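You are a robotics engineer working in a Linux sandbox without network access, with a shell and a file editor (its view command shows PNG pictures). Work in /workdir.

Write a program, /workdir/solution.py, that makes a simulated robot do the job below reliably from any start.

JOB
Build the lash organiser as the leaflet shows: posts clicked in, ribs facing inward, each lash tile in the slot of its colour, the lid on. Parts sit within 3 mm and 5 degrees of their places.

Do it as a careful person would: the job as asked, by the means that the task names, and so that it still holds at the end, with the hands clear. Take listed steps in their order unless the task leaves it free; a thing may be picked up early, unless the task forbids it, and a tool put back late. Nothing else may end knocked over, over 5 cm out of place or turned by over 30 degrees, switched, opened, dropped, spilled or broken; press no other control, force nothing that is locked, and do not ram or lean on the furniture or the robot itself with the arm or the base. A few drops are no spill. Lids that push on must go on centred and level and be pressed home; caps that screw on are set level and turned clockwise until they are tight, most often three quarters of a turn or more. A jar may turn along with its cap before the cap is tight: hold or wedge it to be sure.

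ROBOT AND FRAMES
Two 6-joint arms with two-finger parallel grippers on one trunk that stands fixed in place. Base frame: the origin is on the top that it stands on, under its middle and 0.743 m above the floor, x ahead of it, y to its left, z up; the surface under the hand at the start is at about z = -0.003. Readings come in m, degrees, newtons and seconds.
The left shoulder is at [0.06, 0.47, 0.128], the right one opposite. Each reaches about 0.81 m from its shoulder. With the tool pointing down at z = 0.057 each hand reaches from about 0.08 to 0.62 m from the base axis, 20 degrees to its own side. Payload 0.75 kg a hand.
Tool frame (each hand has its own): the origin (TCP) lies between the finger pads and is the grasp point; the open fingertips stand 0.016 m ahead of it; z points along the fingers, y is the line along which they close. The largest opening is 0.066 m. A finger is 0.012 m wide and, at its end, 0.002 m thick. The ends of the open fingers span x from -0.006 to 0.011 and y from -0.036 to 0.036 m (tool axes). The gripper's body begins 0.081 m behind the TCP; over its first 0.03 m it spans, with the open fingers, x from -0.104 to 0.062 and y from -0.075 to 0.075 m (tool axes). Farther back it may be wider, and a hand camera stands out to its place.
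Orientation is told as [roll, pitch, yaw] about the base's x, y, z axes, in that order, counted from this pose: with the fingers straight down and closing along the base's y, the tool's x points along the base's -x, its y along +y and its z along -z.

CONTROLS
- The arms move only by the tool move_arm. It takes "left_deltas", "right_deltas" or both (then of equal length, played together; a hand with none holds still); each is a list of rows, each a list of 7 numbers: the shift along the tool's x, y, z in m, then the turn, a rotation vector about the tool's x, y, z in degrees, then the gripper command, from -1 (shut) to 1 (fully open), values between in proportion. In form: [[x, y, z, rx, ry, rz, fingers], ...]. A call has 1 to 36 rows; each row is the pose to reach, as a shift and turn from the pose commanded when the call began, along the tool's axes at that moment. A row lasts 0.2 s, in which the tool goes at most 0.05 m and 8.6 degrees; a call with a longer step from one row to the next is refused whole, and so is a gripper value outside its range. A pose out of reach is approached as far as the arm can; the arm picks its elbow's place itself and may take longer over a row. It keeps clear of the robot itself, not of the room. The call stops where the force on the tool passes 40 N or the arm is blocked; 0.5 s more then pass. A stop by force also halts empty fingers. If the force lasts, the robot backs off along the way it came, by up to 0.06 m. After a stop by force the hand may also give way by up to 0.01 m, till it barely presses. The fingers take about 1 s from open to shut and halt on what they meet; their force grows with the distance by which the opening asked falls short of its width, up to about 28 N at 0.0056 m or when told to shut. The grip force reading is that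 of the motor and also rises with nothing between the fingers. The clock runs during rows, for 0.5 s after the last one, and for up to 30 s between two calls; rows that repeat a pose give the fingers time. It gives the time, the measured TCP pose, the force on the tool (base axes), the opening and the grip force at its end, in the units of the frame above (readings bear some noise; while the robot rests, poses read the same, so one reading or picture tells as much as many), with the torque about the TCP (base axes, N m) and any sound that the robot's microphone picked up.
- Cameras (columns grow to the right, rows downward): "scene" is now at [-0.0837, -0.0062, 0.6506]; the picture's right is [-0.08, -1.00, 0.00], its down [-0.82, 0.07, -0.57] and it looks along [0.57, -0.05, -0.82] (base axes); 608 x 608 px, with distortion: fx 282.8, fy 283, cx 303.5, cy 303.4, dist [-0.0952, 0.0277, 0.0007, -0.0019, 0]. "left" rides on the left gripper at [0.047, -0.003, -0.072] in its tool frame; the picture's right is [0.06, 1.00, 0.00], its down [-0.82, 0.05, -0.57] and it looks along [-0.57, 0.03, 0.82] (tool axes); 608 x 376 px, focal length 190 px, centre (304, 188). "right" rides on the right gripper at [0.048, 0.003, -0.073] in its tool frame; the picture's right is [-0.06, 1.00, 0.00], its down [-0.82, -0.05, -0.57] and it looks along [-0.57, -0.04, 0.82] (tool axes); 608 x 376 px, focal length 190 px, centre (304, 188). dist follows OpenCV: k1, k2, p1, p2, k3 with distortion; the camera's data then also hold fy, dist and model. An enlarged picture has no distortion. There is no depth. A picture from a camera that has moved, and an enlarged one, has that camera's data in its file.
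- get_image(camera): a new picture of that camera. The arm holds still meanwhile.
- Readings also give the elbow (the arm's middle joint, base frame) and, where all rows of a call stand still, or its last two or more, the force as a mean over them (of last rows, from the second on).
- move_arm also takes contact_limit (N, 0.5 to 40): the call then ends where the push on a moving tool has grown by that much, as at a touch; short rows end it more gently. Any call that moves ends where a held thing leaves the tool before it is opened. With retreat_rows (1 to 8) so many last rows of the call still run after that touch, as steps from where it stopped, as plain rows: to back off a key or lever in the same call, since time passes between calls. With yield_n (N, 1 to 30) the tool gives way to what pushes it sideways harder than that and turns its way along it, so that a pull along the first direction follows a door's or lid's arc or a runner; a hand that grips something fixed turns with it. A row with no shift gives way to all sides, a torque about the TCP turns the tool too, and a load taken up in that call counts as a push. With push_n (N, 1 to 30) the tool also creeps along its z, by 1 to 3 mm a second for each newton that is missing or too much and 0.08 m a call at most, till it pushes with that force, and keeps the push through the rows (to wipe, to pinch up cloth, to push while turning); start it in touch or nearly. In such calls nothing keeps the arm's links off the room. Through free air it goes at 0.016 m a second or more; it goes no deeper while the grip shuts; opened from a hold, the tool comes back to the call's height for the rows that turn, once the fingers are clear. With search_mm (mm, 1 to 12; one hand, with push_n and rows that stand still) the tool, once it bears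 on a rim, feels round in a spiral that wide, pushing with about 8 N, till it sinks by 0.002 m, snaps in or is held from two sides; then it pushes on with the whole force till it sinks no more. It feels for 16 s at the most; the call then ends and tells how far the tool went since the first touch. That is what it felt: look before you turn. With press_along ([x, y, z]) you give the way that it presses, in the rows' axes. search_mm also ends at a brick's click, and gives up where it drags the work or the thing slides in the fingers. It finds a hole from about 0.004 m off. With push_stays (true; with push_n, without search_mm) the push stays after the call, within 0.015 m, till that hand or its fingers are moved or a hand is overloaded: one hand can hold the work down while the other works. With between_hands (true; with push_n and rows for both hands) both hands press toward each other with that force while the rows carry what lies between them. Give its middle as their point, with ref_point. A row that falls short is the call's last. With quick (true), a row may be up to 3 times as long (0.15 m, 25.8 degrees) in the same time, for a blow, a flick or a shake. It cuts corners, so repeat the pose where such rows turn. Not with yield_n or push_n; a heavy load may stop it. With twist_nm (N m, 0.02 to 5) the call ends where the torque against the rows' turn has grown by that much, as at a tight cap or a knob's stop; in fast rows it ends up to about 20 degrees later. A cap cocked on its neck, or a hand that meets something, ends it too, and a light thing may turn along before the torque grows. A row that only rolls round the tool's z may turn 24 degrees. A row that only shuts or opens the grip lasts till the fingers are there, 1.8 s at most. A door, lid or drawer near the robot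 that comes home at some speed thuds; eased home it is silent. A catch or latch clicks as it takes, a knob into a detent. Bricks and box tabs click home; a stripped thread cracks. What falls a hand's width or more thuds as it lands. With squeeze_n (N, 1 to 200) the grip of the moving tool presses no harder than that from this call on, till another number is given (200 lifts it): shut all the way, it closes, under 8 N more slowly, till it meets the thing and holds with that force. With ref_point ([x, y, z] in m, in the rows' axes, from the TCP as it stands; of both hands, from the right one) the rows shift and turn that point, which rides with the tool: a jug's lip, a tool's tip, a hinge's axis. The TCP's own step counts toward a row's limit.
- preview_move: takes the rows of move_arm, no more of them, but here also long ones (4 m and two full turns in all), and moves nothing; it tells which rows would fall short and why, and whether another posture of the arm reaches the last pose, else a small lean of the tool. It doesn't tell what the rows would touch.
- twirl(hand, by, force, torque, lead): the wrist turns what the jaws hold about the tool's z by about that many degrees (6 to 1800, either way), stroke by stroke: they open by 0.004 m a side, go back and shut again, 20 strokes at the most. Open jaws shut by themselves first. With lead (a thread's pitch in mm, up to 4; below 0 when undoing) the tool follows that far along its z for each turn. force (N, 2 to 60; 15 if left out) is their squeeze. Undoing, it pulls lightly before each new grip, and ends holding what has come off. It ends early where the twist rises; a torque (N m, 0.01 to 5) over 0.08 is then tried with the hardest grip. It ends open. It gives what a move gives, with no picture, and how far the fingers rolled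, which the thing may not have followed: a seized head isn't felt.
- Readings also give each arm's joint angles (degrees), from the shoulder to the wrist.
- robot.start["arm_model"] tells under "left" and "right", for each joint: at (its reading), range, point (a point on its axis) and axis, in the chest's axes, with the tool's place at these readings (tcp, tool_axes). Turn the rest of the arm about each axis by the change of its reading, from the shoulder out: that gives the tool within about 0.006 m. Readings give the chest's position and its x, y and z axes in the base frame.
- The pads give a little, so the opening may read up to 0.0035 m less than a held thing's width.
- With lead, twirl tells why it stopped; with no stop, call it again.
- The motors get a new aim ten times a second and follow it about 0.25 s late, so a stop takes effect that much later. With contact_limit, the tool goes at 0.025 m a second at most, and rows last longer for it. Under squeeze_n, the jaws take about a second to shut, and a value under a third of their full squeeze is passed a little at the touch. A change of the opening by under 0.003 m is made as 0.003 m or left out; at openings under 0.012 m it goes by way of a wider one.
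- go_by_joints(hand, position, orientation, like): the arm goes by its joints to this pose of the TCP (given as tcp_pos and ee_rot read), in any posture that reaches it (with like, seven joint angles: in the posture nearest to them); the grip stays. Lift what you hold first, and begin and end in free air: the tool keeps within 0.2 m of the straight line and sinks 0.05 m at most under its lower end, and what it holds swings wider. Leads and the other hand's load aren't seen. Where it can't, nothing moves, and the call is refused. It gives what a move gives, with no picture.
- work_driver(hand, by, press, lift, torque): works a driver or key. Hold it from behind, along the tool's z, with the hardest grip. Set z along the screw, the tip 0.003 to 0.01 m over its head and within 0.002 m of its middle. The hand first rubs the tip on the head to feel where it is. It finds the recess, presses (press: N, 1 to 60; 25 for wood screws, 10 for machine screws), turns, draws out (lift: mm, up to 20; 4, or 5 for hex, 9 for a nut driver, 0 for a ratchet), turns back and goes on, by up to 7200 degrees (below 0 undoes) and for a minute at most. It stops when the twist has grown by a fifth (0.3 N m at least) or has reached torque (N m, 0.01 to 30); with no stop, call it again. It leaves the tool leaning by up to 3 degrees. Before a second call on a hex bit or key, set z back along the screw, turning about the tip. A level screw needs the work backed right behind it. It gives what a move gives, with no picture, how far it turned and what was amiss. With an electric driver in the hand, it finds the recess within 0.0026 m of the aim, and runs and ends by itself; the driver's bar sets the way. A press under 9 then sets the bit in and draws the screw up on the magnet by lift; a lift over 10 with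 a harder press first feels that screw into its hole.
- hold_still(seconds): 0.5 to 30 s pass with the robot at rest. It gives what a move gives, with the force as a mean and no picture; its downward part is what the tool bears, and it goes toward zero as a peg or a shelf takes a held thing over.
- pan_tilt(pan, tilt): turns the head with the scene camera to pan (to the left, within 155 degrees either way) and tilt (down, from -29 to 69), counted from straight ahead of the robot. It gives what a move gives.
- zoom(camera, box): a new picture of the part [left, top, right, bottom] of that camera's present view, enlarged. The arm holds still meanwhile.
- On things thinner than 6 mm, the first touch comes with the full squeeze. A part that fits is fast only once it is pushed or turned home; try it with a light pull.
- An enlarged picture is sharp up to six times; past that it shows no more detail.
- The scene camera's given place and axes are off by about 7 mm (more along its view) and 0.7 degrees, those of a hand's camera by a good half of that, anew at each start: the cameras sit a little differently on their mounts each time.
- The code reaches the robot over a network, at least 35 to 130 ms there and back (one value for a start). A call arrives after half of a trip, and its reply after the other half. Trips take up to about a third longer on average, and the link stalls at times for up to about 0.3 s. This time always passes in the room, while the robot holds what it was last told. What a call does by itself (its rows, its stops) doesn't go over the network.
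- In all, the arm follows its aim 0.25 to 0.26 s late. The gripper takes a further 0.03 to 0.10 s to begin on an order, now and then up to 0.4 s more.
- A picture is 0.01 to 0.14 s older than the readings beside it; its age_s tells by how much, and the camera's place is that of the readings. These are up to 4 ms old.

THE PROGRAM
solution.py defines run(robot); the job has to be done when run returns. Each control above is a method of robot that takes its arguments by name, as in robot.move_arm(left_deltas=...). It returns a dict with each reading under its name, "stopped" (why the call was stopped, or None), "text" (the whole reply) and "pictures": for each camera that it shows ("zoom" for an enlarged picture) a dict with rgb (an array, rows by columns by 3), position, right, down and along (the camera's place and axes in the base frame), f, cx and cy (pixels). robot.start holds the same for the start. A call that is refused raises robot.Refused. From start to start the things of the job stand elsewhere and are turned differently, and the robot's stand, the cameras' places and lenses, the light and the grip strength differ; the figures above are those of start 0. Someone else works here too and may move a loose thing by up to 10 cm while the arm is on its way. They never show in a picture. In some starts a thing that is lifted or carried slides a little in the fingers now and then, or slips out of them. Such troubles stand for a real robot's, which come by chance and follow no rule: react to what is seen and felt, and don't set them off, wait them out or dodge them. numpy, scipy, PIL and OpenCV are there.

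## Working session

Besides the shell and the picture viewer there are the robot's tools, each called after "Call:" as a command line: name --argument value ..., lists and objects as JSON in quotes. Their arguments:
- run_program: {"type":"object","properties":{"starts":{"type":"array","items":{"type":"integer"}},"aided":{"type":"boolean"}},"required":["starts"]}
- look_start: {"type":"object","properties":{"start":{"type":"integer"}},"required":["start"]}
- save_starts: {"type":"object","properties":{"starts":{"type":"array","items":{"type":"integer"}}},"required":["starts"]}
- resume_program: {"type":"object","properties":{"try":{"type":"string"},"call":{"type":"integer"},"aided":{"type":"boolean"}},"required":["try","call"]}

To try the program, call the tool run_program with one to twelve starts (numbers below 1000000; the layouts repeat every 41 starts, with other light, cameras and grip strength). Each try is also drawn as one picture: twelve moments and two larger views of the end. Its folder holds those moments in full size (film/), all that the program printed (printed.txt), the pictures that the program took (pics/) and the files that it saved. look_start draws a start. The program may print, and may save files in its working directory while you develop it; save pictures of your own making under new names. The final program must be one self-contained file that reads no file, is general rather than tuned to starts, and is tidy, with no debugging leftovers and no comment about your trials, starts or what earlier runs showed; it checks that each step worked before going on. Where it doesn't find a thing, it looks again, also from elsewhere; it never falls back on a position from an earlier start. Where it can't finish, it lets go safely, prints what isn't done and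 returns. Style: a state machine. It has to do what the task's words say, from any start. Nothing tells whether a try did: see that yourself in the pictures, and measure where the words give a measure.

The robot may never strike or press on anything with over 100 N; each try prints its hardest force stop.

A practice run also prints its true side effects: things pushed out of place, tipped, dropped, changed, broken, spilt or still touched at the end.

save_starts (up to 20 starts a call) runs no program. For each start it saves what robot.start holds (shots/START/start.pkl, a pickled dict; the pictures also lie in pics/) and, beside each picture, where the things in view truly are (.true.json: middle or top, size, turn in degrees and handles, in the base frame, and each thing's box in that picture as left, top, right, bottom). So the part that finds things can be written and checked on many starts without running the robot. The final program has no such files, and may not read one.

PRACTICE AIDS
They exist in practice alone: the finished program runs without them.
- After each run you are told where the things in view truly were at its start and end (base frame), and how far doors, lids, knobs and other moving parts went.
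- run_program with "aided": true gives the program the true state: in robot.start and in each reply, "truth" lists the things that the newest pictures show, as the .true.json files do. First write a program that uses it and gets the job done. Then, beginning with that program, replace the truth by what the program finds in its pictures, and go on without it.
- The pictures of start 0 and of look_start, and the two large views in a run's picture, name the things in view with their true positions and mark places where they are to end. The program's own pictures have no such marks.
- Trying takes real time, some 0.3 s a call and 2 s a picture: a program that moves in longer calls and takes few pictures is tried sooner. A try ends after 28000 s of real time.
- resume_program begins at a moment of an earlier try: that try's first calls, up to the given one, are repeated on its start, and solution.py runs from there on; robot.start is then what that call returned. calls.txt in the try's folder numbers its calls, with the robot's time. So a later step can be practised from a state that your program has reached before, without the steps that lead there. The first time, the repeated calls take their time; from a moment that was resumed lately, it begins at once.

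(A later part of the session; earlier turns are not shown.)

```bash
cd /workdir && cat src/30_arm.py src/40_parts.py
```

```text
# ---------------------------------------------------------------- the arms

class Arm:
    """One arm: its kinematics with their learned errors, and moves that allow for its friction."""

    UPPER, BEND, FORE, HAND = 0.30585, 11.23 * DEG, 0.3, 0.1997
    REACH, WIDEST = 0.587, 66 * MM
    LIMITS = np.array([[-170, -70, 6, -110, 15, -170], [170, 66, 160, 110, 122, 170]]) * DEG
    FRICTION = np.array([0.28, 0.27, 0.27, 0.1, 0.1, 0.3]) * DEG
    STIFFNESS = np.array([400, 400, 400, 100, 100, 30])
    SHOULDER = np.eye(6)[1]

    def __init__(self, robot, name, belief):
        self.robot, self.name, self.belief = robot, name, belief
        self.side = 1 if name == "left" else -1
        self.shoulder = np.array([0.06, 0.47 * self.side, 0.128])
        frame = self.base = belief.doubt(Frame(shift(*self.shoulder)), spread([5, 5, 1.5], [0.3, 0.3, 0.7]))
        self.links, self.errors = [], []
        for axis, degrees in zip((2, 1, 1, 2, 1, 2), (0.1, 0.2, 0.35, 2.2, 1.6, 1.8)):
            self.links.append(Frame(np.eye(4), frame))
            frame = belief.doubt(Frame(np.eye(4), self.links[-1]), spread(0.25, 0.06 + degrees * np.eye(3)[axis]))
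            self.errors.append(frame)
        self.tool = belief.doubt(Frame(np.eye(4), frame, GRIPPER), spread(0.3, 0.1))
        self.fingers = {side: Frame(np.eye(4), self.tool, FINGERS[side]) for side in (-1, 1)}
        self.bodies = [Frame(np.eye(4), self.errors[2], FOREARM), self.tool, *self.fingers.values()]
        self.q, self.asked, self.adrift = np.zeros(6), self.WIDEST, True
        self.held, self.twin, self.clicked = None, None, False
        self.read(robot.start)
        self.aim = self.reading
        self.mount = inverse(self.reading) @ camera_pose(robot.start["pictures"][name])
        self.camera = belief.doubt(Frame(self.mount, self.tool), spread([3, 3, 5], 0.4))

    def link_poses(self, q):
        elbow = shift(self.UPPER * np.sin(self.BEND), 0, self.UPPER * np.cos(self.BEND))
        return [turn(z=q[0]), turn(y=q[1]), elbow @ turn(y=q[2]), shift(z=self.FORE) @ turn(z=q[3]),
                turn(y=q[4]), shift(z=self.HAND) @ turn(z=q[5])]

    def nominal(self, q):
        """The tool's pose as the motors would read it."""
        return functools.reduce(np.matmul, self.link_poses(q), shift(*self.shoulder))

    def actual(self, q):
        """The tool's pose with the errors learned so far."""
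        links = [link @ error.T for link, error in zip(self.link_poses(q), self.errors)]
        return functools.reduce(np.matmul, links, self.base.T) @ self.tool.T

    def jacobian(self, q, point):
        frames = list(itertools.accumulate(self.link_poses(q), np.matmul, initial=shift(*self.shoulder)))[1:]
        axes = np.array([T[:3, axis] for T, axis in zip(frames, (2, 1, 1, 2, 1, 2))])
        return np.c_[np.cross(axes, point - np.array(frames)[:, :3, 3]), axes].T

    def wrist(self, T):
        return T[..., :3, 3] - self.HAND * T[..., :3, 2] - self.shoulder

    def angles(self, T):
        """The joint angles at which the motors read this pose."""
        x, y, z = wrist = self.wrist(T)
        elbow = np.arccos(np.clip((wrist @ wrist - self.UPPER ** 2 - self.FORE ** 2)
                                  / (2 * self.UPPER * self.FORE), -1, 1))
        lean = np.arctan2(np.hypot(x, y), z) - np.arctan2(np.sin(elbow), self.UPPER / self.FORE + np.cos(elbow))
        M = turn(y=-lean - elbow) @ turn(z=-np.arctan2(y, x)) @ T
        return np.array([np.arctan2(y, x), lean - self.BEND, elbow + self.BEND, np.arctan2(M[1, 2], M[0, 2]),
                         np.arccos(np.clip(M[2, 2], -1, 1)), np.arctan2(M[2, 1], -M[2, 0])])

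    def strain(self, T):
        """How awkward the pose is for the arm: 0 is easy, infinite is out of reach."""
        q, stretch = self.angles(T), norm(self.wrist(T))
        margin = min((q - self.LIMITS[0]).min(), (self.LIMITS[1] - q).min())
        if stretch > self.REACH - 10 * MM or margin < 6 * DEG or norm(self.wrist(T)[:2]) < 0.13:
            return np.inf
        off_shoulder = norm(GRIPPER.outline[::3] - apply(inverse(T), self.shoulder)).min()
        excess = (stretch - 0.53) / 0.04, 1 - margin / (25 * DEG), (0.135 - off_shoulder) / 0.011
        return np.sum(np.maximum(excess, 0) ** 2) + 0.3 * q[3] ** 2

    def solve(self, T):
        """The joint angles that truly bring the tool to this pose."""
        q = self.angles(T)
        for _ in range(4):
            q = self.angles(self.nominal(q) @ inverse(self.actual(q)) @ T)
        if norm(self.wrist(self.nominal(q))) > self.REACH + 8 * MM or np.any((q < self.LIMITS[0] - 0.05)
                                                                             | (q > self.LIMITS[1] + 0.05)):
            raise Setback(f"out of the {self.name} arm's reach")
        return q

    def sag(self, q):
        """How far gravity pulls the joints past their aim."""
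        levers = -self.jacobian(q, self.nominal(q)[:3, 3])[2]
        wrist = levers[1] - norm(self.wrist(self.nominal(q))[:2])
        return DEG * np.array([0, 0.43 + 3.17 * levers[1] - 2.74 * levers[2] + 0.58 * wrist,
                               0.19 + 1.18 * levers[2] - 0.94 * wrist, 1.9 * levers[3], 1.9 * levers[4], 0])

    def note(self, reading):
        """Takes in a reading of the tool's pose."""
        q = self.angles(reading)
        keep = np.exp(-norm(q - self.q) / 0.5)
        self.tool.T = twist(keep * untwist(self.tool.T))
        self.belief.doubt(self.tool, (1 - keep ** 2) * spread(0.3, 0.1), keep)
        self.q, self.reading = q, reading
        for link, T in zip(self.links, self.link_poses(q)):
            link.T = T

    def read(self, reply):
        turned = Rotation.from_euler("xyz", reply[self.name + "_ee_rot"], degrees=True).as_matrix()
        self.note(pose(turned, reply[self.name + "_tcp_pos"]) @ DOWNWARD)
        self.opening, self.force = reply[self.name + "_opening"], np.array(reply[self.name + "_force"])
        self.clicked |= any(sound in reply["text"].partition("heard")[2] for sound in ("snap", "click"))
        for side, finger in self.fingers.items():
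            finger.T = shift(y=side * self.opening / 2)

    def anchor(self):
        """Makes the commanded pose known, by asking for one outright."""
        angles = np.round(Rotation.from_matrix((self.reading @ DOWNWARD)[:3, :3]).as_euler("xyz", degrees=True), 1)
        position = np.round(self.reading[:3, 3] + 10 * MM * UP, 3)
        self.read(self.robot.go_by_joints(hand=self.name, position=position.tolist(), orientation=angles.tolist()))
        self.aim = pose(Rotation.from_euler("xyz", angles, degrees=True).as_matrix(), position) @ DOWNWARD
        self.adrift = False

    def play(self, aims):
        """Commands these joint angles, a row each; False if the arm was stopped."""
        poses, last = [], self.aim
        for T in map(self.nominal, aims):
            step = untwist(inverse(last) @ T)
            count = int(max(norm(step[:3]) / 0.048, norm(step[3:]) / (8.3 * DEG))) + 1
            poses += [last @ twist(step * k / count) for k in range(1, count + 1)]
            last = T
        for first in range(0, len(poses), 36):
            chunk = poses[first:first + 36]
            rows = [[*(untwist(inverse(self.aim) @ T) / [1, 1, 1, DEG, DEG, DEG]).tolist(),
                     float(2 * self.asked / self.WIDEST - 1)] for T in chunk]
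            reply = self.robot.move_arm(**{self.name + "_deltas": rows})
            self.read(reply)
            self.aim = chunk[-1]
            if reply["stopped"] or "out of reach" in reply["text"]:
                self.aim, self.adrift, self.twin.adrift = self.reading, True, True
            if reply["stopped"]:
                return False
        return True

    def lead(self, path):
        """Aims that take the joints along the path: ahead by their friction, which grows with load."""
        aims, last, heading = [], self.q, np.zeros(6)
        for q in path:
            moves, sag = np.abs(q - last) > 0.06 * DEG, self.sag(q)
            heading, last = np.where(moves, np.sign(q - last), heading), np.where(moves, q, last)
            aims.append(q - sag + heading * (self.FRICTION + 0.32 * np.abs(sag)))
        return np.array(aims)

    def give(self, q, point, force):
        """How far the joints give when the point (tool axes) exerts that force."""
        return force @ self.jacobian(q, apply(self.nominal(q), point))[:3] / self.STIFFNESS

    def follow(self, path):
        return self.play(self.lead(path))

    def relax(self):
        self.follow([self.q] * 2)

    def pull(self, poses, newtons):
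        """Takes the tool through the poses against a drag of that force."""
        path = [self.solve(T) for T in poses]
        ways = unit(np.diff([apply(T, PADS) for T in (self.tool.world, *poses)], axis=0) * [1, 1, 0])
        self.play(self.lead(path) + [self.give(q, PADS, newtons * way) for q, way in zip(path, ways)])
        self.relax()

    def line(self, T, step=6 * MM):
        """Moves the tool straight to the pose."""
        start = self.tool.world
        way = untwist(inverse(start) @ T)
        count = int((norm(way[:3]) + 0.15 * norm(way[3:])) / step) + 2
        return self.follow([self.solve(start @ twist(way * share)) for share in eased(count)])

    def rise(self, height, way=UP):
        """Lifts the tool in a straight line, as far as the arm reaches."""
        wrist = self.wrist(self.reading)
        room = np.sqrt(max((self.REACH + 4 * MM) ** 2 - norm(np.cross(wrist, way)) ** 2, 0)) - wrist @ way
        return self.line(shift(*way * max(min(height, room), 0)) @ self.tool.world, 8 * MM)

    def raised(self, q):
        """The posture that has the hand well above everything, turned as in q."""
        T = self.nominal(q)
        x, y, z = wrist = self.wrist(T)
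        scale = np.clip(np.hypot(x, y), 0.22, 0.44) / np.hypot(x, y)
        lifted = self.angles(shift(*(np.array([x * scale, y * scale, max(z, 0.29)]) - wrist)) @ T)
        lifted[5] = q[5] + wrap(lifted[5] - q[5])
        return np.clip(lifted, self.LIMITS[0] + 6 * DEG, self.LIMITS[1] - 6 * DEG)

    def travel(self, T):
        """Goes over everything to the pose, from free air to free air."""
        goal = self.solve(T)
        if self.adrift:
            self.sweep([self.raised(self.q)])
            self.anchor()
        if np.abs(goal - self.q).max() > 2 * DEG:
            self.sweep([self.raised(self.q), self.raised(goal), goal])

    def sweep(self, corners):
        corners = np.array([self.q, *corners])
        rows = np.r_[0, np.cumsum(norm(np.diff(corners, axis=0) / DEG / [4, 3, 4, 7, 7, 7]))]
        places = eased(int(rows[-1]) + 3) * rows[-1]
        if not self.follow(np.transpose([np.interp(places, rows, joint) for joint in corners.T])):
            raise Setback(f"the {self.name} arm was stopped on its way")

    def grip(self, opening):
        """Sets the fingers and waits till they rest."""
        self.asked = min(opening, self.WIDEST)
        for _ in range(3):
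            before = self.opening
            self.follow([self.q] * 5)
            if min(abs(self.opening - self.asked), abs(self.opening - before)) < 1 * MM:
                break

    def steer(self, T, point):
        """How wrist and shoulder alone bring the point (tool axes) to where the pose has it.

        Gives the wrist's change, the depth of the shoulder's dip and the tilt that is left.
        """
        tool = self.tool.world
        miss = np.r_[apply(T, point) - apply(tool, point), untwist(T @ inverse(tool))[3:]]
        J = self.jacobian(self.q, apply(self.reading, point))
        change = np.zeros(6)
        change[[1, 3, 4, 5]] = np.linalg.solve(J[[0, 1, 2, 5]][:, [1, 3, 4, 5]], miss[[0, 1, 2, 5]])
        return change * (1 - self.SHOULDER), -change[1] * J[2, 1], norm((miss - J @ change)[3:5])

    def poise(self, T, point, height, tolerance, radius=0.03):
        """Comes to rest so that dipping the shoulder by about that height brings the tool to the pose.

        Every move lands a little off and the big joints stick, so the last millimetres are made by
        the wrist alone, judged within that radius of the point (tool axes) that has to fit.
        """
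        hover = self.solve(T)
        hover[1] += height / self.jacobian(hover, apply(T, point))[2, 1]
        owed = np.zeros(6)
        for attempt in range(30):
            if self.adrift:
                break
            wrist, depth, tilt = self.steer(T, point)
            allowance = 1 + attempt / 10
            miss = self.jacobian(self.q, apply(self.reading, point)) @ wrist * [1, 1, 0, 0, 0, radius]
            if not -2.4 * MM < depth - height < 3 * MM or tilt > 0.8 * DEG * allowance:
                self.line(self.actual(hover))
                owed *= 0
            elif norm(miss) > tolerance * allowance:
                self.play(self.lead([self.q + 0.7 * wrist]) + owed + 0.05 * DEG * (-1) ** attempt * self.SHOULDER)
                owed = np.clip(owed + 0.15 * wrist, -0.3 * DEG, 0.3 * DEG)
            else:
                return depth
        self.adrift = True
        raise Setback(f"the {self.name} hand does not settle")

    def dip(self, depth, point, wrist=None, leeway=1.3 * MM):
        """Lowers the point (tool axes) by the shoulder alone, after that change of the wrist."""
        rate = -self.SHOULDER / self.jacobian(self.q, apply(self.reading, point))[2, 1]
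        path = [] if wrist is None else [self.q + wrist * share for share in (0.6, 1, 1)]
        start, extra = path[-1] if path else self.q, 0.0
        self.follow(path + [start + rate * depth * share for share in eased(int(abs(depth) / (2.5 * MM)) + 2)])
        for _ in range(2):
            short = depth - (self.q - start)[1] / rate[1]
            if short > leeway:
                extra = min(extra + 0.6 * short, 4 * MM)
                self.follow([self.q + rate * (short + extra * share) for share in (0, 0.6, 1)])

    def press(self, point, most):
        """Pushes straight down at the point (tool axes), harder and harder, till a click or that force."""
        rest, give = self.q - self.sag(self.q), self.give(self.q, point, -UP)
        push, more = 0.0, min(most, 16)
        while more > 1.5 and push < 1.7 * most:
            if not self.play([rest + give * (push + more * share) for share in eased(4)]) or self.clicked:
                break
            push, more = push + more, min(most - self.force[2], 6)
        self.relax()
        return self.clicked


# ---------------------------------------------------------------- the parts and their seats

PADS = np.array([3, 0, 12]) * MM


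@dataclass(eq=False)
class Grip:
    T: np.ndarray  # the tool's pose in the part's frame
    width: float
    cost: float
    slack: float = 0.0  # how much narrower than that the part may turn out to be


def grips(width, points, tilts, turns=2, roll=0, shallow=0):
    """Grips with the pads at the points (mm), leaning by the tilts (degrees, each with its cost)."""
    return [Grip(shift(*np.array(point) * MM) @ turn(x=roll * DEG) @ turn(z=2 * np.pi * k / turns) @ DOWNWARD
                 @ turn(y=tilt * DEG) @ shift(*-PADS - shallow * MM * UP), width * MM, 0.3 * number + cost + shallow / 8)
            for number, point in enumerate(points) for tilt, cost in tilts.items() for k in range(turns)]


def askew_grips(degrees):
    """Grips that pinch a lying post at that angle: good only for moving it to a better place."""
    width = (18 + 25 * abs(np.sin(degrees * DEG))) / np.cos(degrees * DEG)
    return [Grip(shift(z=z * MM) @ turn(z=k * np.pi / 2) @ grip.T, grip.width, grip.cost + 4 + abs(degrees) / 25,
                 slack=grip.width - 18 * MM) for z in (16, 29, 42) for k in range(4)
            for grip in grips(width, [(0, 0, 0)], around(-90, 90), 1, roll=degrees)]


def around(*middles):
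    return {middle + lean: abs(lean) / 40 for middle in middles for lean in (0, -22, 22, -45, 45)}


def plate_spares(thickness, half_length, height):
    """Grips for a plate that lies flat, or stands on an end or on its head."""
    x = min(half_length - 14, 50)
    xs = [side * share * x for share in (1, 0.6, 0.2, 1.4) for side in (-1, 1) if share * x < half_length - 10]
    corners = [(side * x, max(thickness / 2 - 2.5, 0), z) for side in (-1, 1) for z in (11, height - 11)]
    return (grips(height, [(x, -3, height / 2) for x in xs], around(0), roll=90)
            + grips(height, [(x, 3, height / 2) for x in xs], around(0), roll=-90)
            + grips(thickness, corners, around(0, 90, 180, 270)))


@dataclass(eq=False)
class Kind:
    hand: str          # the hand on its side of the table
    turns: int         # ways in which it fits its seat
    grips: list        # grips with which it can be put in
    spares: list       # grips from which it has to change hands
    corner: tuple      # the point of it that enters first
    entry: float       # height over the seat at which that point enters
    lift: float        # lift that takes it clear of its neighbours
    presses: tuple     # forces with which it is pushed home, one after the other
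    middle: tuple      # middle of its coloured bulk
    half: tuple        # half the size of that bulk
    flips: tuple       # axes of the half turns about that middle after which it looks much the same


def mm(*values):
    return np.array(values) * MM


POST_TILTS = {-52: 0, -60: 0.5, -44: 0.4, -37: 0.6, -28: 0.3, -18: 0.6, 30: 1.6, 45: 2}
PLATE_TILTS = {-20: 0, -10: 0.2, -30: 0.3, 0: 0.5, -38: 1, 12: 1.2, 25: 1.5}
KINDS = {
    "post": Kind("left", 4, grips(18, [(0, 0, z) for z in (42, 33, 49, 25)], POST_TILTS, 4),
                 [grip for shallow in (0, 8) for grip in
                  grips(18, [(0, 0, z) for z in (14, 24, 46)], around(-90, 90), 4, shallow=shallow)]
                 + [grip for degrees in (-40, -22, 22, 40) for grip in askew_grips(degrees)],
                 corner=mm(0, 0, -9), entry=9 * MM, lift=50 * MM, presses=(32, 37),
                 middle=mm(0, 0, 29), half=mm(9, 9, 30), flips=(0,)),
    "side panel": Kind("right", 1, grips(8.5, [(x, 2.25, 24) for x in (10, -10)], PLATE_TILTS), plate_spares(8.5, 97, 42),
                       corner=mm(97.4, 0, 11), entry=57 * MM, lift=60 * MM, presses=(9, 18),
                       middle=mm(0, 2.25, 21), half=mm(97, 4, 21), flips=(0, 1, 2)),
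    "end panel": Kind("right", 2, grips(4, [(x, 0, 27) for x in (0, 8, -8, 16, -16)], PLATE_TILTS), plate_spares(4, 45, 42),
                      corner=mm(45.4, 0, 11), entry=57 * MM, lift=60 * MM, presses=(9, 18),
                      middle=mm(0, 0, 21), half=mm(45, 2, 21), flips=(0,)),
    "tile": Kind("left", 2, grips(5, [(x, 0, 50) for x in (0, 8, -8)], PLATE_TILTS)
                 + grips(5, [(0, 0, 50)], PLATE_TILTS, shallow=11), plate_spares(5, 47, 64),
                 corner=mm(47, 0, 0), entry=42 * MM, lift=78 * MM, presses=(9, 18),
                 middle=mm(0, 0, 54), half=mm(47, 2.5, 10), flips=(0,)),
    "lid": Kind("right", 2, grips(14, [(0, 0, 26)], PLATE_TILTS), [],
                corner=mm(112, 0, 0), entry=9 * MM, lift=60 * MM, presses=(14, 26),
                middle=mm(0, 0, 28), half=mm(19.5, 6.5, 7.5), flips=()),
}
KINDS["white tile"] = replace(KINDS["tile"], middle=mm(0, 0, 32), half=mm(47, 2.5, 32), flips=())


def kind_of(name):
    return KINDS.get(name, KINDS["tile"])


class Part(Frame):
    def __init__(self, name, shape):
        super().__init__(np.eye(4), None, shape, name)
        self.kind = kind_of(name)
        self.material = MATERIALS[shape.material[0]]
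        self.strayed, self.taken_from, self.tried = name == "post", [], []

    def lookalikes(self, T):
        """That pose, and those that could be mistaken for it."""
        return [T] + [T @ pivoted(self.kind.middle, turn(*np.pi * np.eye(3)[axis])) for axis in self.kind.flips]


class Seat:
    """A place on the foot for a part of that name."""

    def __init__(self, name, x, y, z, yaw=0):
        self.name, self.T, self.part = name, shift(x * MM, y * MM, z * MM) @ turn(z=yaw * DEG), None

    def ways(self, part):
        """The poses on the foot in which the part fits."""
        return [self.T @ turn(z=2 * np.pi * k / part.kind.turns) for k in range(part.kind.turns)]

    def miss(self, part, foot):
        """The part's shift and turn from this seat."""
        misses = [untwist(inverse(foot.world @ way) @ part.world) for way in self.ways(part)]
        return min(misses, key=lambda miss: norm(miss[3:]))

    def has(self, part, foot, gap=2.5 * MM):
        """Whether the part is in this seat, at most that far from its floor."""
        return np.all(np.abs(self.miss(part, foot)) < [3 * MM, 3 * MM, gap, 4 * DEG, 3 * DEG, 3 * DEG])


def leaflet():
    """All seats, in the order in which the leaflet fills them."""
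    return ([Seat("post", x, y, 10) for x, y in CORNERS]
            + [Seat("side panel", 0, 50, 0, 180), Seat("side panel", 0, -50, 0)]
            + [Seat("end panel", x, 0, 0, 90) for x in (-102, 102)]
            + [Seat(colour + " tile", 20 * k - 80, 0, 0, 90) for k, colour in enumerate(COLOURS)]
            + [Seat("lid", 0, 0, 59)])


def marks(material, weight, xs, ys, z):
    return [(material, weight / len(xs) / len(ys), x, y, z) for x in xs for y in ys]


TRAY_MARKS = (marks("tray", 1, (-128, -60, 0, 128), (-115, 115), 6) + marks("tray", 0.5, (-128, -40), (-60, 0, 60), 6)
              + marks("tray", -0.5, (-100, 0, 100), (-138, 138), 6) + marks("tray", -0.5, (-150, 150), (-90, 0, 90), 6))
FOOT_MARKS = ([mark for x, y in CORNERS for mark in marks("gold", 1, span(6, x), span(6, y), 24)
               + marks("gold", -1, span(20, x), span(20, y), 16)]
              + [(colour, 0.3, 20 * k - 80, -63.5, 16) for k, colour in enumerate(COLOURS)]
              + marks("marble", 0.5, (-70, 0, 70), (-40, 40), 16))
LYING_POST = shift(-24.5 * MM, 0, 9 * MM) @ turn(y=np.pi / 2)

# The ways in which a post rests: marks to find it by, and the poses that these may stand for.
POST_RESTS = [(marks("gold", 1, (-26, -13, 0, 13, 26), (-6, 6), 12) + marks("gold", -0.4, (-20, 0, 20), (-19, 19), 12)
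               + marks("gold", -0.2, (-43, 43), (0,), 12), [LYING_POST, turn(z=np.pi) @ LYING_POST]),
              ([mark for z in (18, 34, 50, 66) for mark in marks("gold", 1, (-6, 6), (-6, 6), z)],
               [shift(z=11 * MM) @ turn(z=yaw) for yaw in (0, 0.52, 1.05)])]
```

```bash
cd /workdir && cat src/50_bench.py
```

```text
# ---------------------------------------------------------------- the bench

def region_points(region, z=0.0):
    return np.array(list(itertools.product(*region, [z])))


def solids_of(things):
    return [(thing.world, thing.shape) for thing in things]


def table_grey(picture):
    """The colour that the bare table has in this camera."""
    view = View(picture, Frame(camera_pose(picture)), 1.0)
    pixels = view.project(region_points((np.arange(0.08, 0.5, 0.01), np.arange(-0.4, 0.4, 0.01))))
    colours = view.sample(pixels[view.inside(pixels)][None])[0]
    colours = colours[np.ptp(colours, axis=1) < 0.35 * colours.max(1)]
    grey = np.median(colours[colours.max(1) > 0.7 * np.percentile(colours.max(1), 92)], axis=0)
    return grey.mean() * (grey / grey.mean()) ** 0.7


class Bench:
    """Where everything is believed to be, and the looks that keep that up to date."""

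    def __init__(self, robot):
        self.robot, self.belief = robot, Belief()
        self.lenses = robot.start["pictures"]
        self.greys = {name: table_grey(picture) for name, picture in self.lenses.items()}
        self.arms = {name: Arm(robot, name, self.belief) for name in ("left", "right")}
        self.arms["left"].twin, self.arms["right"].twin = self.arms["right"], self.arms["left"]
        self.cameras = {"scene": self.belief.doubt(Frame(camera_pose(self.lenses["scene"])), spread([5, 5, 9], 0.6)),
                        **{name: arm.camera for name, arm in self.arms.items()}}
        self.table = self.belief.doubt(Frame(shift(z=-5 * MM)), spread([0, 0, 4], 0))
        self.foot = Frame(np.eye(4), None, FOOT, "foot")
        self.trays = {"left": Frame(np.eye(4), None, TILE_TRAY, "tile tray"),
                      "right": Frame(np.eye(4), None, PANEL_TRAY, "panel tray")}
        self.seats = leaflet()
        shapes = {"post": POST, "side panel": SIDE, "end panel": END, "lid": LID, **TILES}
        self.parts = [Part(seat.name, shapes[seat.name]) for seat in self.seats]

    @property
    def level(self):
        return self.table.T[2, 3]

    def things(self, *left_out):
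        """The things whose place is known."""
        return [thing for thing in (self.foot, *self.trays.values(), *self.parts)
                if thing.hangs_on(self.table, *(arm.tool for arm in self.arms.values())) and thing not in left_out]

    def bodies(self):
        return self.things() + [body for arm in self.arms.values() for body in arm.bodies]

    def loose(self, *names):
        return [part for part in self.parts if part.name in names and part.parent in (self.table, *self.trays.values())]

    def view(self, name, points=None):
        """A new picture from that camera, enlarged to show the points."""
        if points is None:
            picture = self.robot.get_image(camera=name)["pictures"][name]
        else:
            lens = self.lenses[name]
            size = np.array(lens["rgb"].shape[1::-1])
            local = apply(inverse(self.cameras[name].world), points)
            flat = np.clip(local[:, :2] / np.maximum(local[:, 2:], 0.01), -1.6, 1.6)
            k1, k2 = lens.get("dist", (0, 0))[:2]
            squared = norm(flat)[:, None] ** 2
            pixels = lens["f"] * flat * (1 + k1 * squared + k2 * squared ** 2) + [lens["cx"], lens["cy"]]
            half = size * np.clip((np.ptp(pixels, axis=0) / size).max() * 1.12, 1 / 6, 1) / 2
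            middle = np.clip((pixels.min(0) + pixels.max(0)) / 2, half, size - half)
            corners = np.rint(np.r_[middle - half, middle + half]).astype(int).tolist()
            picture = self.robot.zoom(camera=name, box=corners)["pictures"]["zoom"]
        if name in self.arms:
            self.arms[name].note(camera_pose(picture) @ inverse(self.arms[name].mount))
        return View(picture, self.cameras[name], self.greys[name])

    def views(self, points):
        return [self.view(name, points) for name in self.cameras]

    def confirm(self, views, *wanted, starts=80, least=0.45):
        """Updates the belief from the views, if they show the wanted things about where they should be."""
        for thing in self.things(*self.trays.values()):
            self.belief.doubt(thing, spread([0.15, 0.15, 0], [0, 0, 0.05]) if thing is self.foot else spread(0.1, 0.1))
        fit = Fit(views, self.bodies(), self.things(), self.belief, starts)
        if all(fit.support(thing) > least for thing in wanted) and (wanted or fit.support() > least):
            fit.accept()
            return True
        fit.undo()
        return False

    def mistaken(self, views, part):
        """Whether the views show the part another way round; if so, the belief is put right."""
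        poses, supports = part.lookalikes(part.T), []
        doubt = about(part.kind.middle, spread([0.7, 0.7, 4] if part.name == "post" else 1.5, 1))
        for part.T in poses:
            supports.append(Fit(views, self.bodies(), [part], Belief([(part, doubt)]), 30).support())
        part.T = poses[0]
        if max(supports) > supports[0]:
            self.belief.place(part, poses[np.argmax(supports)], part.parent, doubt)
        return max(supports) > supports[0]

    def could_rest(self, thing):
        """Whether the thing, so posed, is over the table and neither floats nor sinks into something."""
        x, y, _ = apply(thing.world, thing.shape.centre)
        gap = self.clearance(solids_of([thing]), thing)
        return -0.08 < x < 0.57 and abs(y) < 0.52 and -6 * MM < gap < 10 * MM

    def locate(self, thing, views, poses, doubt):
        """Puts the thing on the table at whichever of the poses the views bear out best, if any."""
        last_seen, thing.parent, results = thing.world, self.table, []
        for T in poses:
            thing.T = inverse(self.table.T) @ T
            tracked = [other for other in self.things() if other.hangs_on(thing)]
            fit = Fit(views, self.bodies(), tracked, Belief([(thing, doubt)]), 100)
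            if len(views) == 1 or self.could_rest(thing):
                results.append((fit.support(), fit.score, thing.T))
        support, _, T = max(results, key=lambda result: result[0] ** 2 * result[1], default=(0, 0, None))
        if support > 0.5:
            self.belief.place(thing, T, self.table, doubt)
        else:
            thing.T, thing.parent = last_seen, None
        return thing.parent is not None

    def locate_level(self, thing, view, poses, height):
        """Like locate, for a thing that stands level at that height over the table."""
        if not self.locate(thing, [view], [T @ shift(z=height) for T in poses], spread([5, 5, 8], [0.6, 0.6, 3])):
            return False
        place = view.on_level(view.project(thing.world[:3, 3]), self.level + height)[0]
        self.belief.place(thing, shift(*place[:2], height) @ turn(z=yaw_of(thing.T)), self.table,
                          spread([10, 10, 0.2], [0.02, 0.02, 2]))
        if not self.confirm([view], thing, starts=10):
            thing.parent = None
        return thing.parent is not None

    def find_foot(self):
        self.foot.parent = None
        for camera in self.cameras:
            view = self.view(camera, region_points(((0.06, 0.58), (-0.32, 0.24))))
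            for T in likely_places(view, FOOT_MARKS, ((0.11, 0.5), (-0.24, 0.16)), self.level, self.things(), count=3):
                near = self.view(camera, apply(T, FOOT.outline))
                if self.locate_level(self.foot, near, [T, T @ turn(z=np.pi)], 16 * MM):
                    return
        raise Setback("the foot is not in sight")

    def find_tray(self, name):
        tray, side = self.trays[name], self.arms[name].side
        for camera in ("scene", name):
            view = self.view(camera, region_points(((0.08, 0.62), span(0.3, 0.3 * side))))
            places = likely_places(view, TRAY_MARKS, ((0.2, 0.5), span(0.2, 0.3 * side)), self.level, count=2)
            places = [shift(*T[:3, 3]) @ turn(z=wrap(yaw_of(T), np.pi / 2)) for T in places]
            if self.locate_level(tray, view, places, 6 * MM):
                return
        raise Setback(f"the {tray.name} is not in sight")

    def take_stock(self, name):
        """Sees which parts stand in that tray's holders."""
        tray = self.trays[name]
        view = self.view("scene", apply(tray.world, region_points((span(0.14), span(0.13)), 30 * MM)))
        if name == "left":
            parts = [part for part in self.parts if part.name in TILES]
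            holders = [shift(48 * MM, 24 * MM * k) for k in range(-4, 5)]
            top = region_points((np.linspace(-0.04, 0.04, 9), [0]), 62 * MM)
            pixels = np.array([view.project(apply(tray.world @ T, top)) for T in holders])
            match = np.array([view.sample(pixels, view.mask(colour)).mean(1) for colour in COLOURS])
            holders = [holders[k] for k in linear_sum_assignment(-match)[1]]
        else:
            parts = [part for part in self.parts if part.kind.hand == "right"]
            holders = [shift(x * MM, y * MM) @ turn(z=-np.pi / 2)
                       for x, y in ((-67, 0), (-23, 0), (-107, 58), (-107, -58), (69, 0))]
        for part, T in zip(parts, holders):
            self.belief.place(part, T, tray, spread([1, 0.7, 0.4], [0.1 if part.name == "lid" else 1, 0.1, 0.4]))
        fit = Fit([view], self.bodies(), self.things(), self.belief)
        fit.accept()
        for part in parts:
            if fit.support(part) < 0.3:
                part.lose()

    def find_posts(self):
        """Finds the posts that lie or stand in and around the tile tray."""
        region = (-0.03, 0.38), (0.04, 0.46)
        view = self.view("scene", region_points(region, 20 * MM))
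        for post in [part for part in self.parts if part.name == "post" and part.parent is None]:
            poses = [T @ rest for signs, rests in POST_RESTS
                     for T in likely_places(view, signs, region, self.level, self.things(), count=3) for rest in rests]
            post.T = self.trays["left"].world @ shift(-0.1)
            self.locate(post, [view], poses, about(POST.centre, spread(4, 6)))

    def hunt(self, part, spot):
        """Looks with all cameras, from afar and then closer, for a part that may lie anyhow near that spot."""
        steps = np.arange(-0.15, 0.15, 6 * MM)
        places = np.stack(np.meshgrid(spot[0] + steps, spot[1] + steps, self.level + np.arange(3, 110, 6) * MM), axis=3)
        places, last_seen, found = places.reshape(len(steps), -1, 3), part.T, []
        points = places[::7, ::7].reshape(-1, 3)
        for _ in range(2):
            part.T, part.parent = last_seen, None
            views = self.views(points)
            self.confirm(views)
            clues = [Clues(view, part.material, self.bodies()) for view in views]
            poses = [alike for T in likely_poses(clues, part.kind.half, places, tumbles=part.name != "lid")
                     for alike in part.lookalikes(T @ shift(*-part.kind.middle))]
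            poses += [T @ shift(x * MM) for T in part.taken_from for x in (0, -12, 12)] + found + [last_seen]
            if self.locate(part, views, poses, about(part.kind.middle, spread(5, 7))):
                found = [part.world]
            points = apply((found or poses)[0], 1.8 * part.shape.outline - 0.8 * part.shape.centre)
        part.strayed = True
        if part.parent is None or not self.confirm(views, part):
            part.T, part.parent = last_seen, None
        return part.parent is not None

    def learn_mount(self, arm, views):
        """Finds from the fingers' outlines how the camera sits on the hand."""
        fit = Fit(views, arm.bodies, arm.fingers.values(), self.belief, 200)
        if fit.support() > 0.5:
            fit.accept()
        else:
            fit.undo()

    def obstacles(self, *left_out):
        return solids_of(self.things(*left_out)) + [(np.eye(4), SURROUNDINGS)]

    def clearance(self, solids, *left_out):
        """The least distance of the solids (pose and shape) from the table and the things on it."""
        lowest = min(apply(T, shape.outline)[:, 2].min() for T, shape in solids) - self.level
        return min(lowest, separation(solids, self.obstacles(*left_out)))
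```

```bash
cd /workdir && cat src/60_plans.py
```

```text
# ---------------------------------------------------------------- planning

HANDOVER_COST = 3


def raised(T, height):
    return shift(z=height) @ T


def way_out(T):
    """The most upward direction in which a tool at this pose can move along its pads."""
    return unit(UP - T[2, 1] * T[:3, 1])


def backed(T, distance):
    return shift(*way_out(T) * distance) @ T


def hover_height(kind):
    return kind.entry + max(kind.corner[2], 0) + 12 * MM


def cheapest(options):
    return min(options, key=lambda option: option[0])


def best_way(bench, arm, part, seat, grip):
    """The strain and the pose on the foot with which the part, so gripped, is best put into its seat."""
    best = np.inf, None
    for way in seat.ways(part):
        T = bench.foot.world @ way @ grip.T
        strain = max(arm.strain(T), arm.strain(raised(T, hover_height(part.kind))))
        if strain < best[0] and T[2, 2] < -0.4:
            room = bench.clearance(hand_at(T, grip.width - MM), part) / MM
            best = cheapest([best, (strain + 0.15 * max(5 - room, 0) ** 2 if room > 0.5 else np.inf, way)])
    return best


def pick_strain(arm, part, T):
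    """Strain of taking the part with the tool at T; the fingers have to point down, best in a way not yet tried."""
    if T[2, 2] > -0.55 or abs(T[2, 1]) > 0.75:
        return np.inf
    repeats = sum(np.exp(-norm(untwist(inverse(T) @ tried) / np.repeat([0.04, 0.5], 3)) ** 2) for tried in part.tried)
    return max(arm.strain(T), arm.strain(backed(T, part.kind.lift - 10 * MM))) + 2 * repeats


def best_opening(bench, part, grip, ignored):
    """The cost of the crowding around the fingers, and the opening that keeps it least.

    Loose posts may be nudged aside if need be; nothing else may be touched.
    """
    options = []
    for opening in {min(grip.width + 2 * gap * MM, Arm.WIDEST) for gap in (6, 4, 2.5)}:
        hand = hand_at(part.world @ grip.T, opening, grip.width)
        room = bench.clearance(hand, part, *ignored) / MM
        firm_room = room if room > 2 else bench.clearance(hand, part, *ignored, *bench.loose("post")) / MM
        narrowness = 6 - (opening - grip.width) / (2 * MM)
        options.append((2 * max(2 - firm_room, 0) ** 2 + 0.7 * max(3 - room, 0) + 0.03 * narrowness ** 2, opening))
    return min(options)


def second_grips(bench, taker, part, seat, grip):
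    """Grips, the best first, with which the other hand can take the part over; those that suit the seat lead."""
    holder = hand_at(grip.T, grip.width + 8 * MM)
    seating, spares = ([other for other in others if -0.9 < other.T[:3, 2] @ grip.T[:3, 2] < 0.35 and other.width < 0.02]
                       for others in (part.kind.grips, part.kind.spares))
    for other in sorted(seating, key=lambda other: other.cost) + sorted(spares, key=lambda other: -other.T[2, 2]):
        if separation(holder, hand_at(other.T, other.width + 12 * MM, other.width)) > 6 * MM:
            strain = best_way(bench, taker, part, seat, other)[0] if other in seating else 2 * HANDOVER_COST
            if strain < 2 or other in spares:
                yield strain + other.cost, other


def plan_handover(bench, giver, part, seat, grip):
    """The other hand's grip, and the part's pose in the air while it changes hands."""
    taker = giver.twin
    for _, other in itertools.islice(second_grips(bench, taker, part, seat, grip), 8):
        pointing = [[0, -giver.side, -1], [0, -taker.side, -1]]
        facing = Rotation.align_vectors(pointing, [grip.T[:3, 2], other.T[:3, 2] + 0.01 * other.T[:3, 1]])[0]
        options = []
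        for x, roll, pitch, yaw in itertools.product((0.26, 0.34), (0, -20, 20), (0, -25, 25), (0, -25, 25)):
            T = (shift(x, 0, 0.19) @ turn(roll * DEG, pitch * DEG, yaw * DEG) @ pose(facing.as_matrix(), 0)
                 @ shift(*-apply(other.T, PADS)))
            options.append((sum(arm.strain(T @ G @ shift(z=-back)) for arm, G in ((giver, grip.T), (taker, other.T))
                                for back in (0, 0.09)) + (abs(roll) + abs(pitch) + abs(yaw)) / 100, T))
        strain, T = cheapest(options)
        if strain < 5:
            return other, T
    raise Setback(f"the {part.name} cannot change hands")


def best_pick(bench, parts, seat, too_costly, ignored=()):
    """The part, arm, grip and opening, if any, with which one of the parts is best taken (to that seat)."""
    options = [(grip.cost + pick_strain(arm, part, part.world @ grip.T) + HANDOVER_COST * (not direct),
                direct, part, arm, grip) for part in parts for arm in bench.arms.values() for direct in (True, False)
               for grip in part.kind.grips + ([] if direct else part.kind.spares)]
    best = too_costly, None
    for cost, direct, part, arm, grip in sorted(options, key=lambda option: option[0]):
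        if cost >= best[0] - 0.2:
            break
        crowding, opening = best_opening(bench, part, grip, ignored)
        cost += crowding
        if cost < best[0] and seat and not grip.slack:
            cost += (best_way(bench, arm, part, seat, grip) if direct
                     else next(second_grips(bench, arm.twin, part, seat, grip), [np.inf]))[0]
        best = cheapest([best, (cost, (part, arm, grip, opening))])
    return best[1]


def plan_pick(bench, seat, too_costly):
    """The best pick of a part for the seat or, if other loose parts hem those in, of one of these."""
    parts = bench.loose(seat.name)
    near = [other for other in bench.loose(*(part.name for part in bench.parts))
            if other not in parts and separation(solids_of(parts), solids_of([other])) < 0.02]
    pick = best_pick(bench, parts, seat, too_costly)
    for others in [[other] for other in near] + [near]:
        if pick is None and best_pick(bench, parts, seat, too_costly, others):
            pick = best_pick(bench, others, None, too_costly)
    if pick is None:
        raise Setback(f"there is no way to take the {seat.name}")
    return pick


def room_map(bench, moving):
    """A function that tells how far places on the table (complex) are from all things but the moving one."""
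    cell, count = 2 * MM, 1000
    points = np.vstack([apply(thing.world, thing.shape.outline) for thing in bench.things(moving)
                        if thing.parent is bench.table] + [SURROUNDINGS.outline])
    taken = np.histogram2d(*points[:, :2].T, count, [span(cell * count / 2)] * 2)[0]
    distances = cell * ndimage.distance_transform_edt(taken == 0)

    def room(places):
        cells = places / cell + count / 2 * (1 + 1j)
        return distances[cells.real.astype(int) % count, cells.imag.astype(int) % count].min(-1)

    return room


def plan_set_down(bench, arm):
    """The tool's pose that has the held part on the table, as low and as far from other things as can be."""
    part, room, options = arm.held, room_map(bench, arm.held), []
    outline = np.vstack([apply(part.T, part.shape.outline), FINGERS[1].outline])
    leans = [DOWNWARD @ turn(y=tilt * DEG) for tilt in range(-45, 46)]
    lean = min((raised(T, bench.level - apply(T, outline)[:, 2].min()) for T in leans),
               key=lambda T: apply(T @ part.T, part.shape.centre)[2])
    for x, y, yaw in itertools.product(np.arange(0.07, 0.5, 0.04), np.arange(0.14, 0.4, 0.04), (0, 0.5, 1, 1.5)):
        T = shift(x, y * arm.side) @ turn(z=-yaw * np.pi * arm.side) @ lean
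        strain = max(arm.strain(T), arm.strain(raised(T, 70 * MM)))
        if strain < np.inf:
            gap = separation(hand_at(T, arm.opening + 12 * MM) + [(T @ part.T, part.shape)], bench.obstacles(part))
            options.append((3 * MM * strain - gap - min(room(apply(T, outline) @ [1, 1j, 0]), 4 * gap) / 4, T))
    return cheapest(options)[1]


def stretch(bench, places=None, yaws=None):
    """How far from its shoulder a wrist has to go to fill the open seats, now or with the foot at those places."""
    if places is None:
        places, yaws = complex(*bench.foot.world[:2, 3]), yaw_of(bench.foot.world)
    place, heading, worst = np.asarray(places)[..., None], np.exp(1j * yaws)[..., None], 0
    for seat in bench.seats:
        if seat.part is None:
            kind = kind_of(seat.name)
            arm = bench.arms[kind.hand]
            tools = np.array([seat.T @ grip.T for grip in kind.grips if grip.cost <= 0.5])
            wrists = arm.wrist(raised(tools, bench.foot.world[2, 3] + hover_height(kind))) + arm.shoulder * [1, 1, 0]
            flat = np.abs(place + heading * (wrists[:, 0] + 1j * wrists[:, 1]) - complex(*arm.shoulder[:2]))
            worst = np.maximum(worst, np.hypot(flat, wrists[:, 2]).min(-1))
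    return worst


def plan_drag(bench, holding=None):
    """The arm, the socket and the foot's poses along the first of up to two strokes that bring the foot within reach.

    A slab trails the point by which it is pulled: the angle a of that point to the way shrinks by r sin(a) / c^2
    for each metre, where r is the point's distance from the middle and c the radius of the slab's friction.
    """
    T, room_of, friction_radius = bench.foot.world, room_map(bench, bench.foot), 0.12
    rim = FOOT.outline[FOOT.outline[:, 2] < -15 * MM][::2] @ [1, 1j, 0]
    start = complex(*T[:2, 3]), yaw_of(T)
    holds = [(arm, corner) for arm in bench.arms.values() if arm.held is None for corner in CORNERS]
    shoulders = np.array([[[complex(*arm.shoulder[:2])]] for arm, _ in holds])
    levers = np.array([[[complex(*corner) * MM]] for _, corner in holds])
    ways, lengths = np.arange(0, 360, 15)[:, None] * DEG, np.arange(0, 0.2, 8 * MM)

    def room_at(places, yaws):
        return room_of(np.asarray(places)[..., None] + rim * np.exp(1j * yaws)[..., None])

    def strokes(place, yaw):
        """For each hold, way and length: the foot's place and yaw, the effort, and what is still amiss."""
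        angles = wrap(yaw + np.angle(levers) - ways)
        yaws = yaw - angles + 2 * np.arctan(np.tan(angles / 2) * np.exp(-abs(levers) * lengths / friction_radius ** 2))
        places = np.broadcast_to(place + lengths * np.exp(1j * ways), yaws.shape)
        room, reach = room_at(places, yaws), abs(places + levers * np.exp(1j * yaws) - shoulders)
        possible = np.logical_and.accumulate((reach < 0.55) & (room > min(8 * MM, room_at(*start) - 3 * MM)), axis=2)
        possible &= lengths > 0
        effort = 0.08 + 0.7 * lengths + 0.4 * np.cumsum(np.maximum(0.02 - room, 0), axis=2)
        amiss = 3 * np.maximum(0.025 - room, 0) + 5 * np.maximum(0.235 - places.real, 0)
        amiss[possible] += 15 * np.maximum(stretch(bench, places[possible], yaws[possible]) - 0.535, 0)
        return places, yaws, np.where(possible, effort, np.inf), amiss

    places, yaws, effort, amiss = strokes(*start)
    effort[[hold == holding for hold in holds]] -= 0.08
    costs = effort + amiss
    for k in itertools.product(range(len(holds)), range(0, len(ways), 2), range(3, len(lengths), 3)):
        if effort[k] + 0.12 < costs.min():
            costs[k] = min(costs[k], effort[k] + np.add(*strokes(places[k], yaws[k])[2:]).min())
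    if costs.min() == np.inf:
        raise Setback("the foot cannot be brought within reach")
    hold, way, end = np.unravel_index(costs.argmin(), costs.shape)
    return (*holds[hold], [shift(place.real, place.imag, T[2, 3]) @ turn(z=yaw)
                           for place, yaw in zip(places[hold, way, :end + 1], yaws[hold, way])])
```

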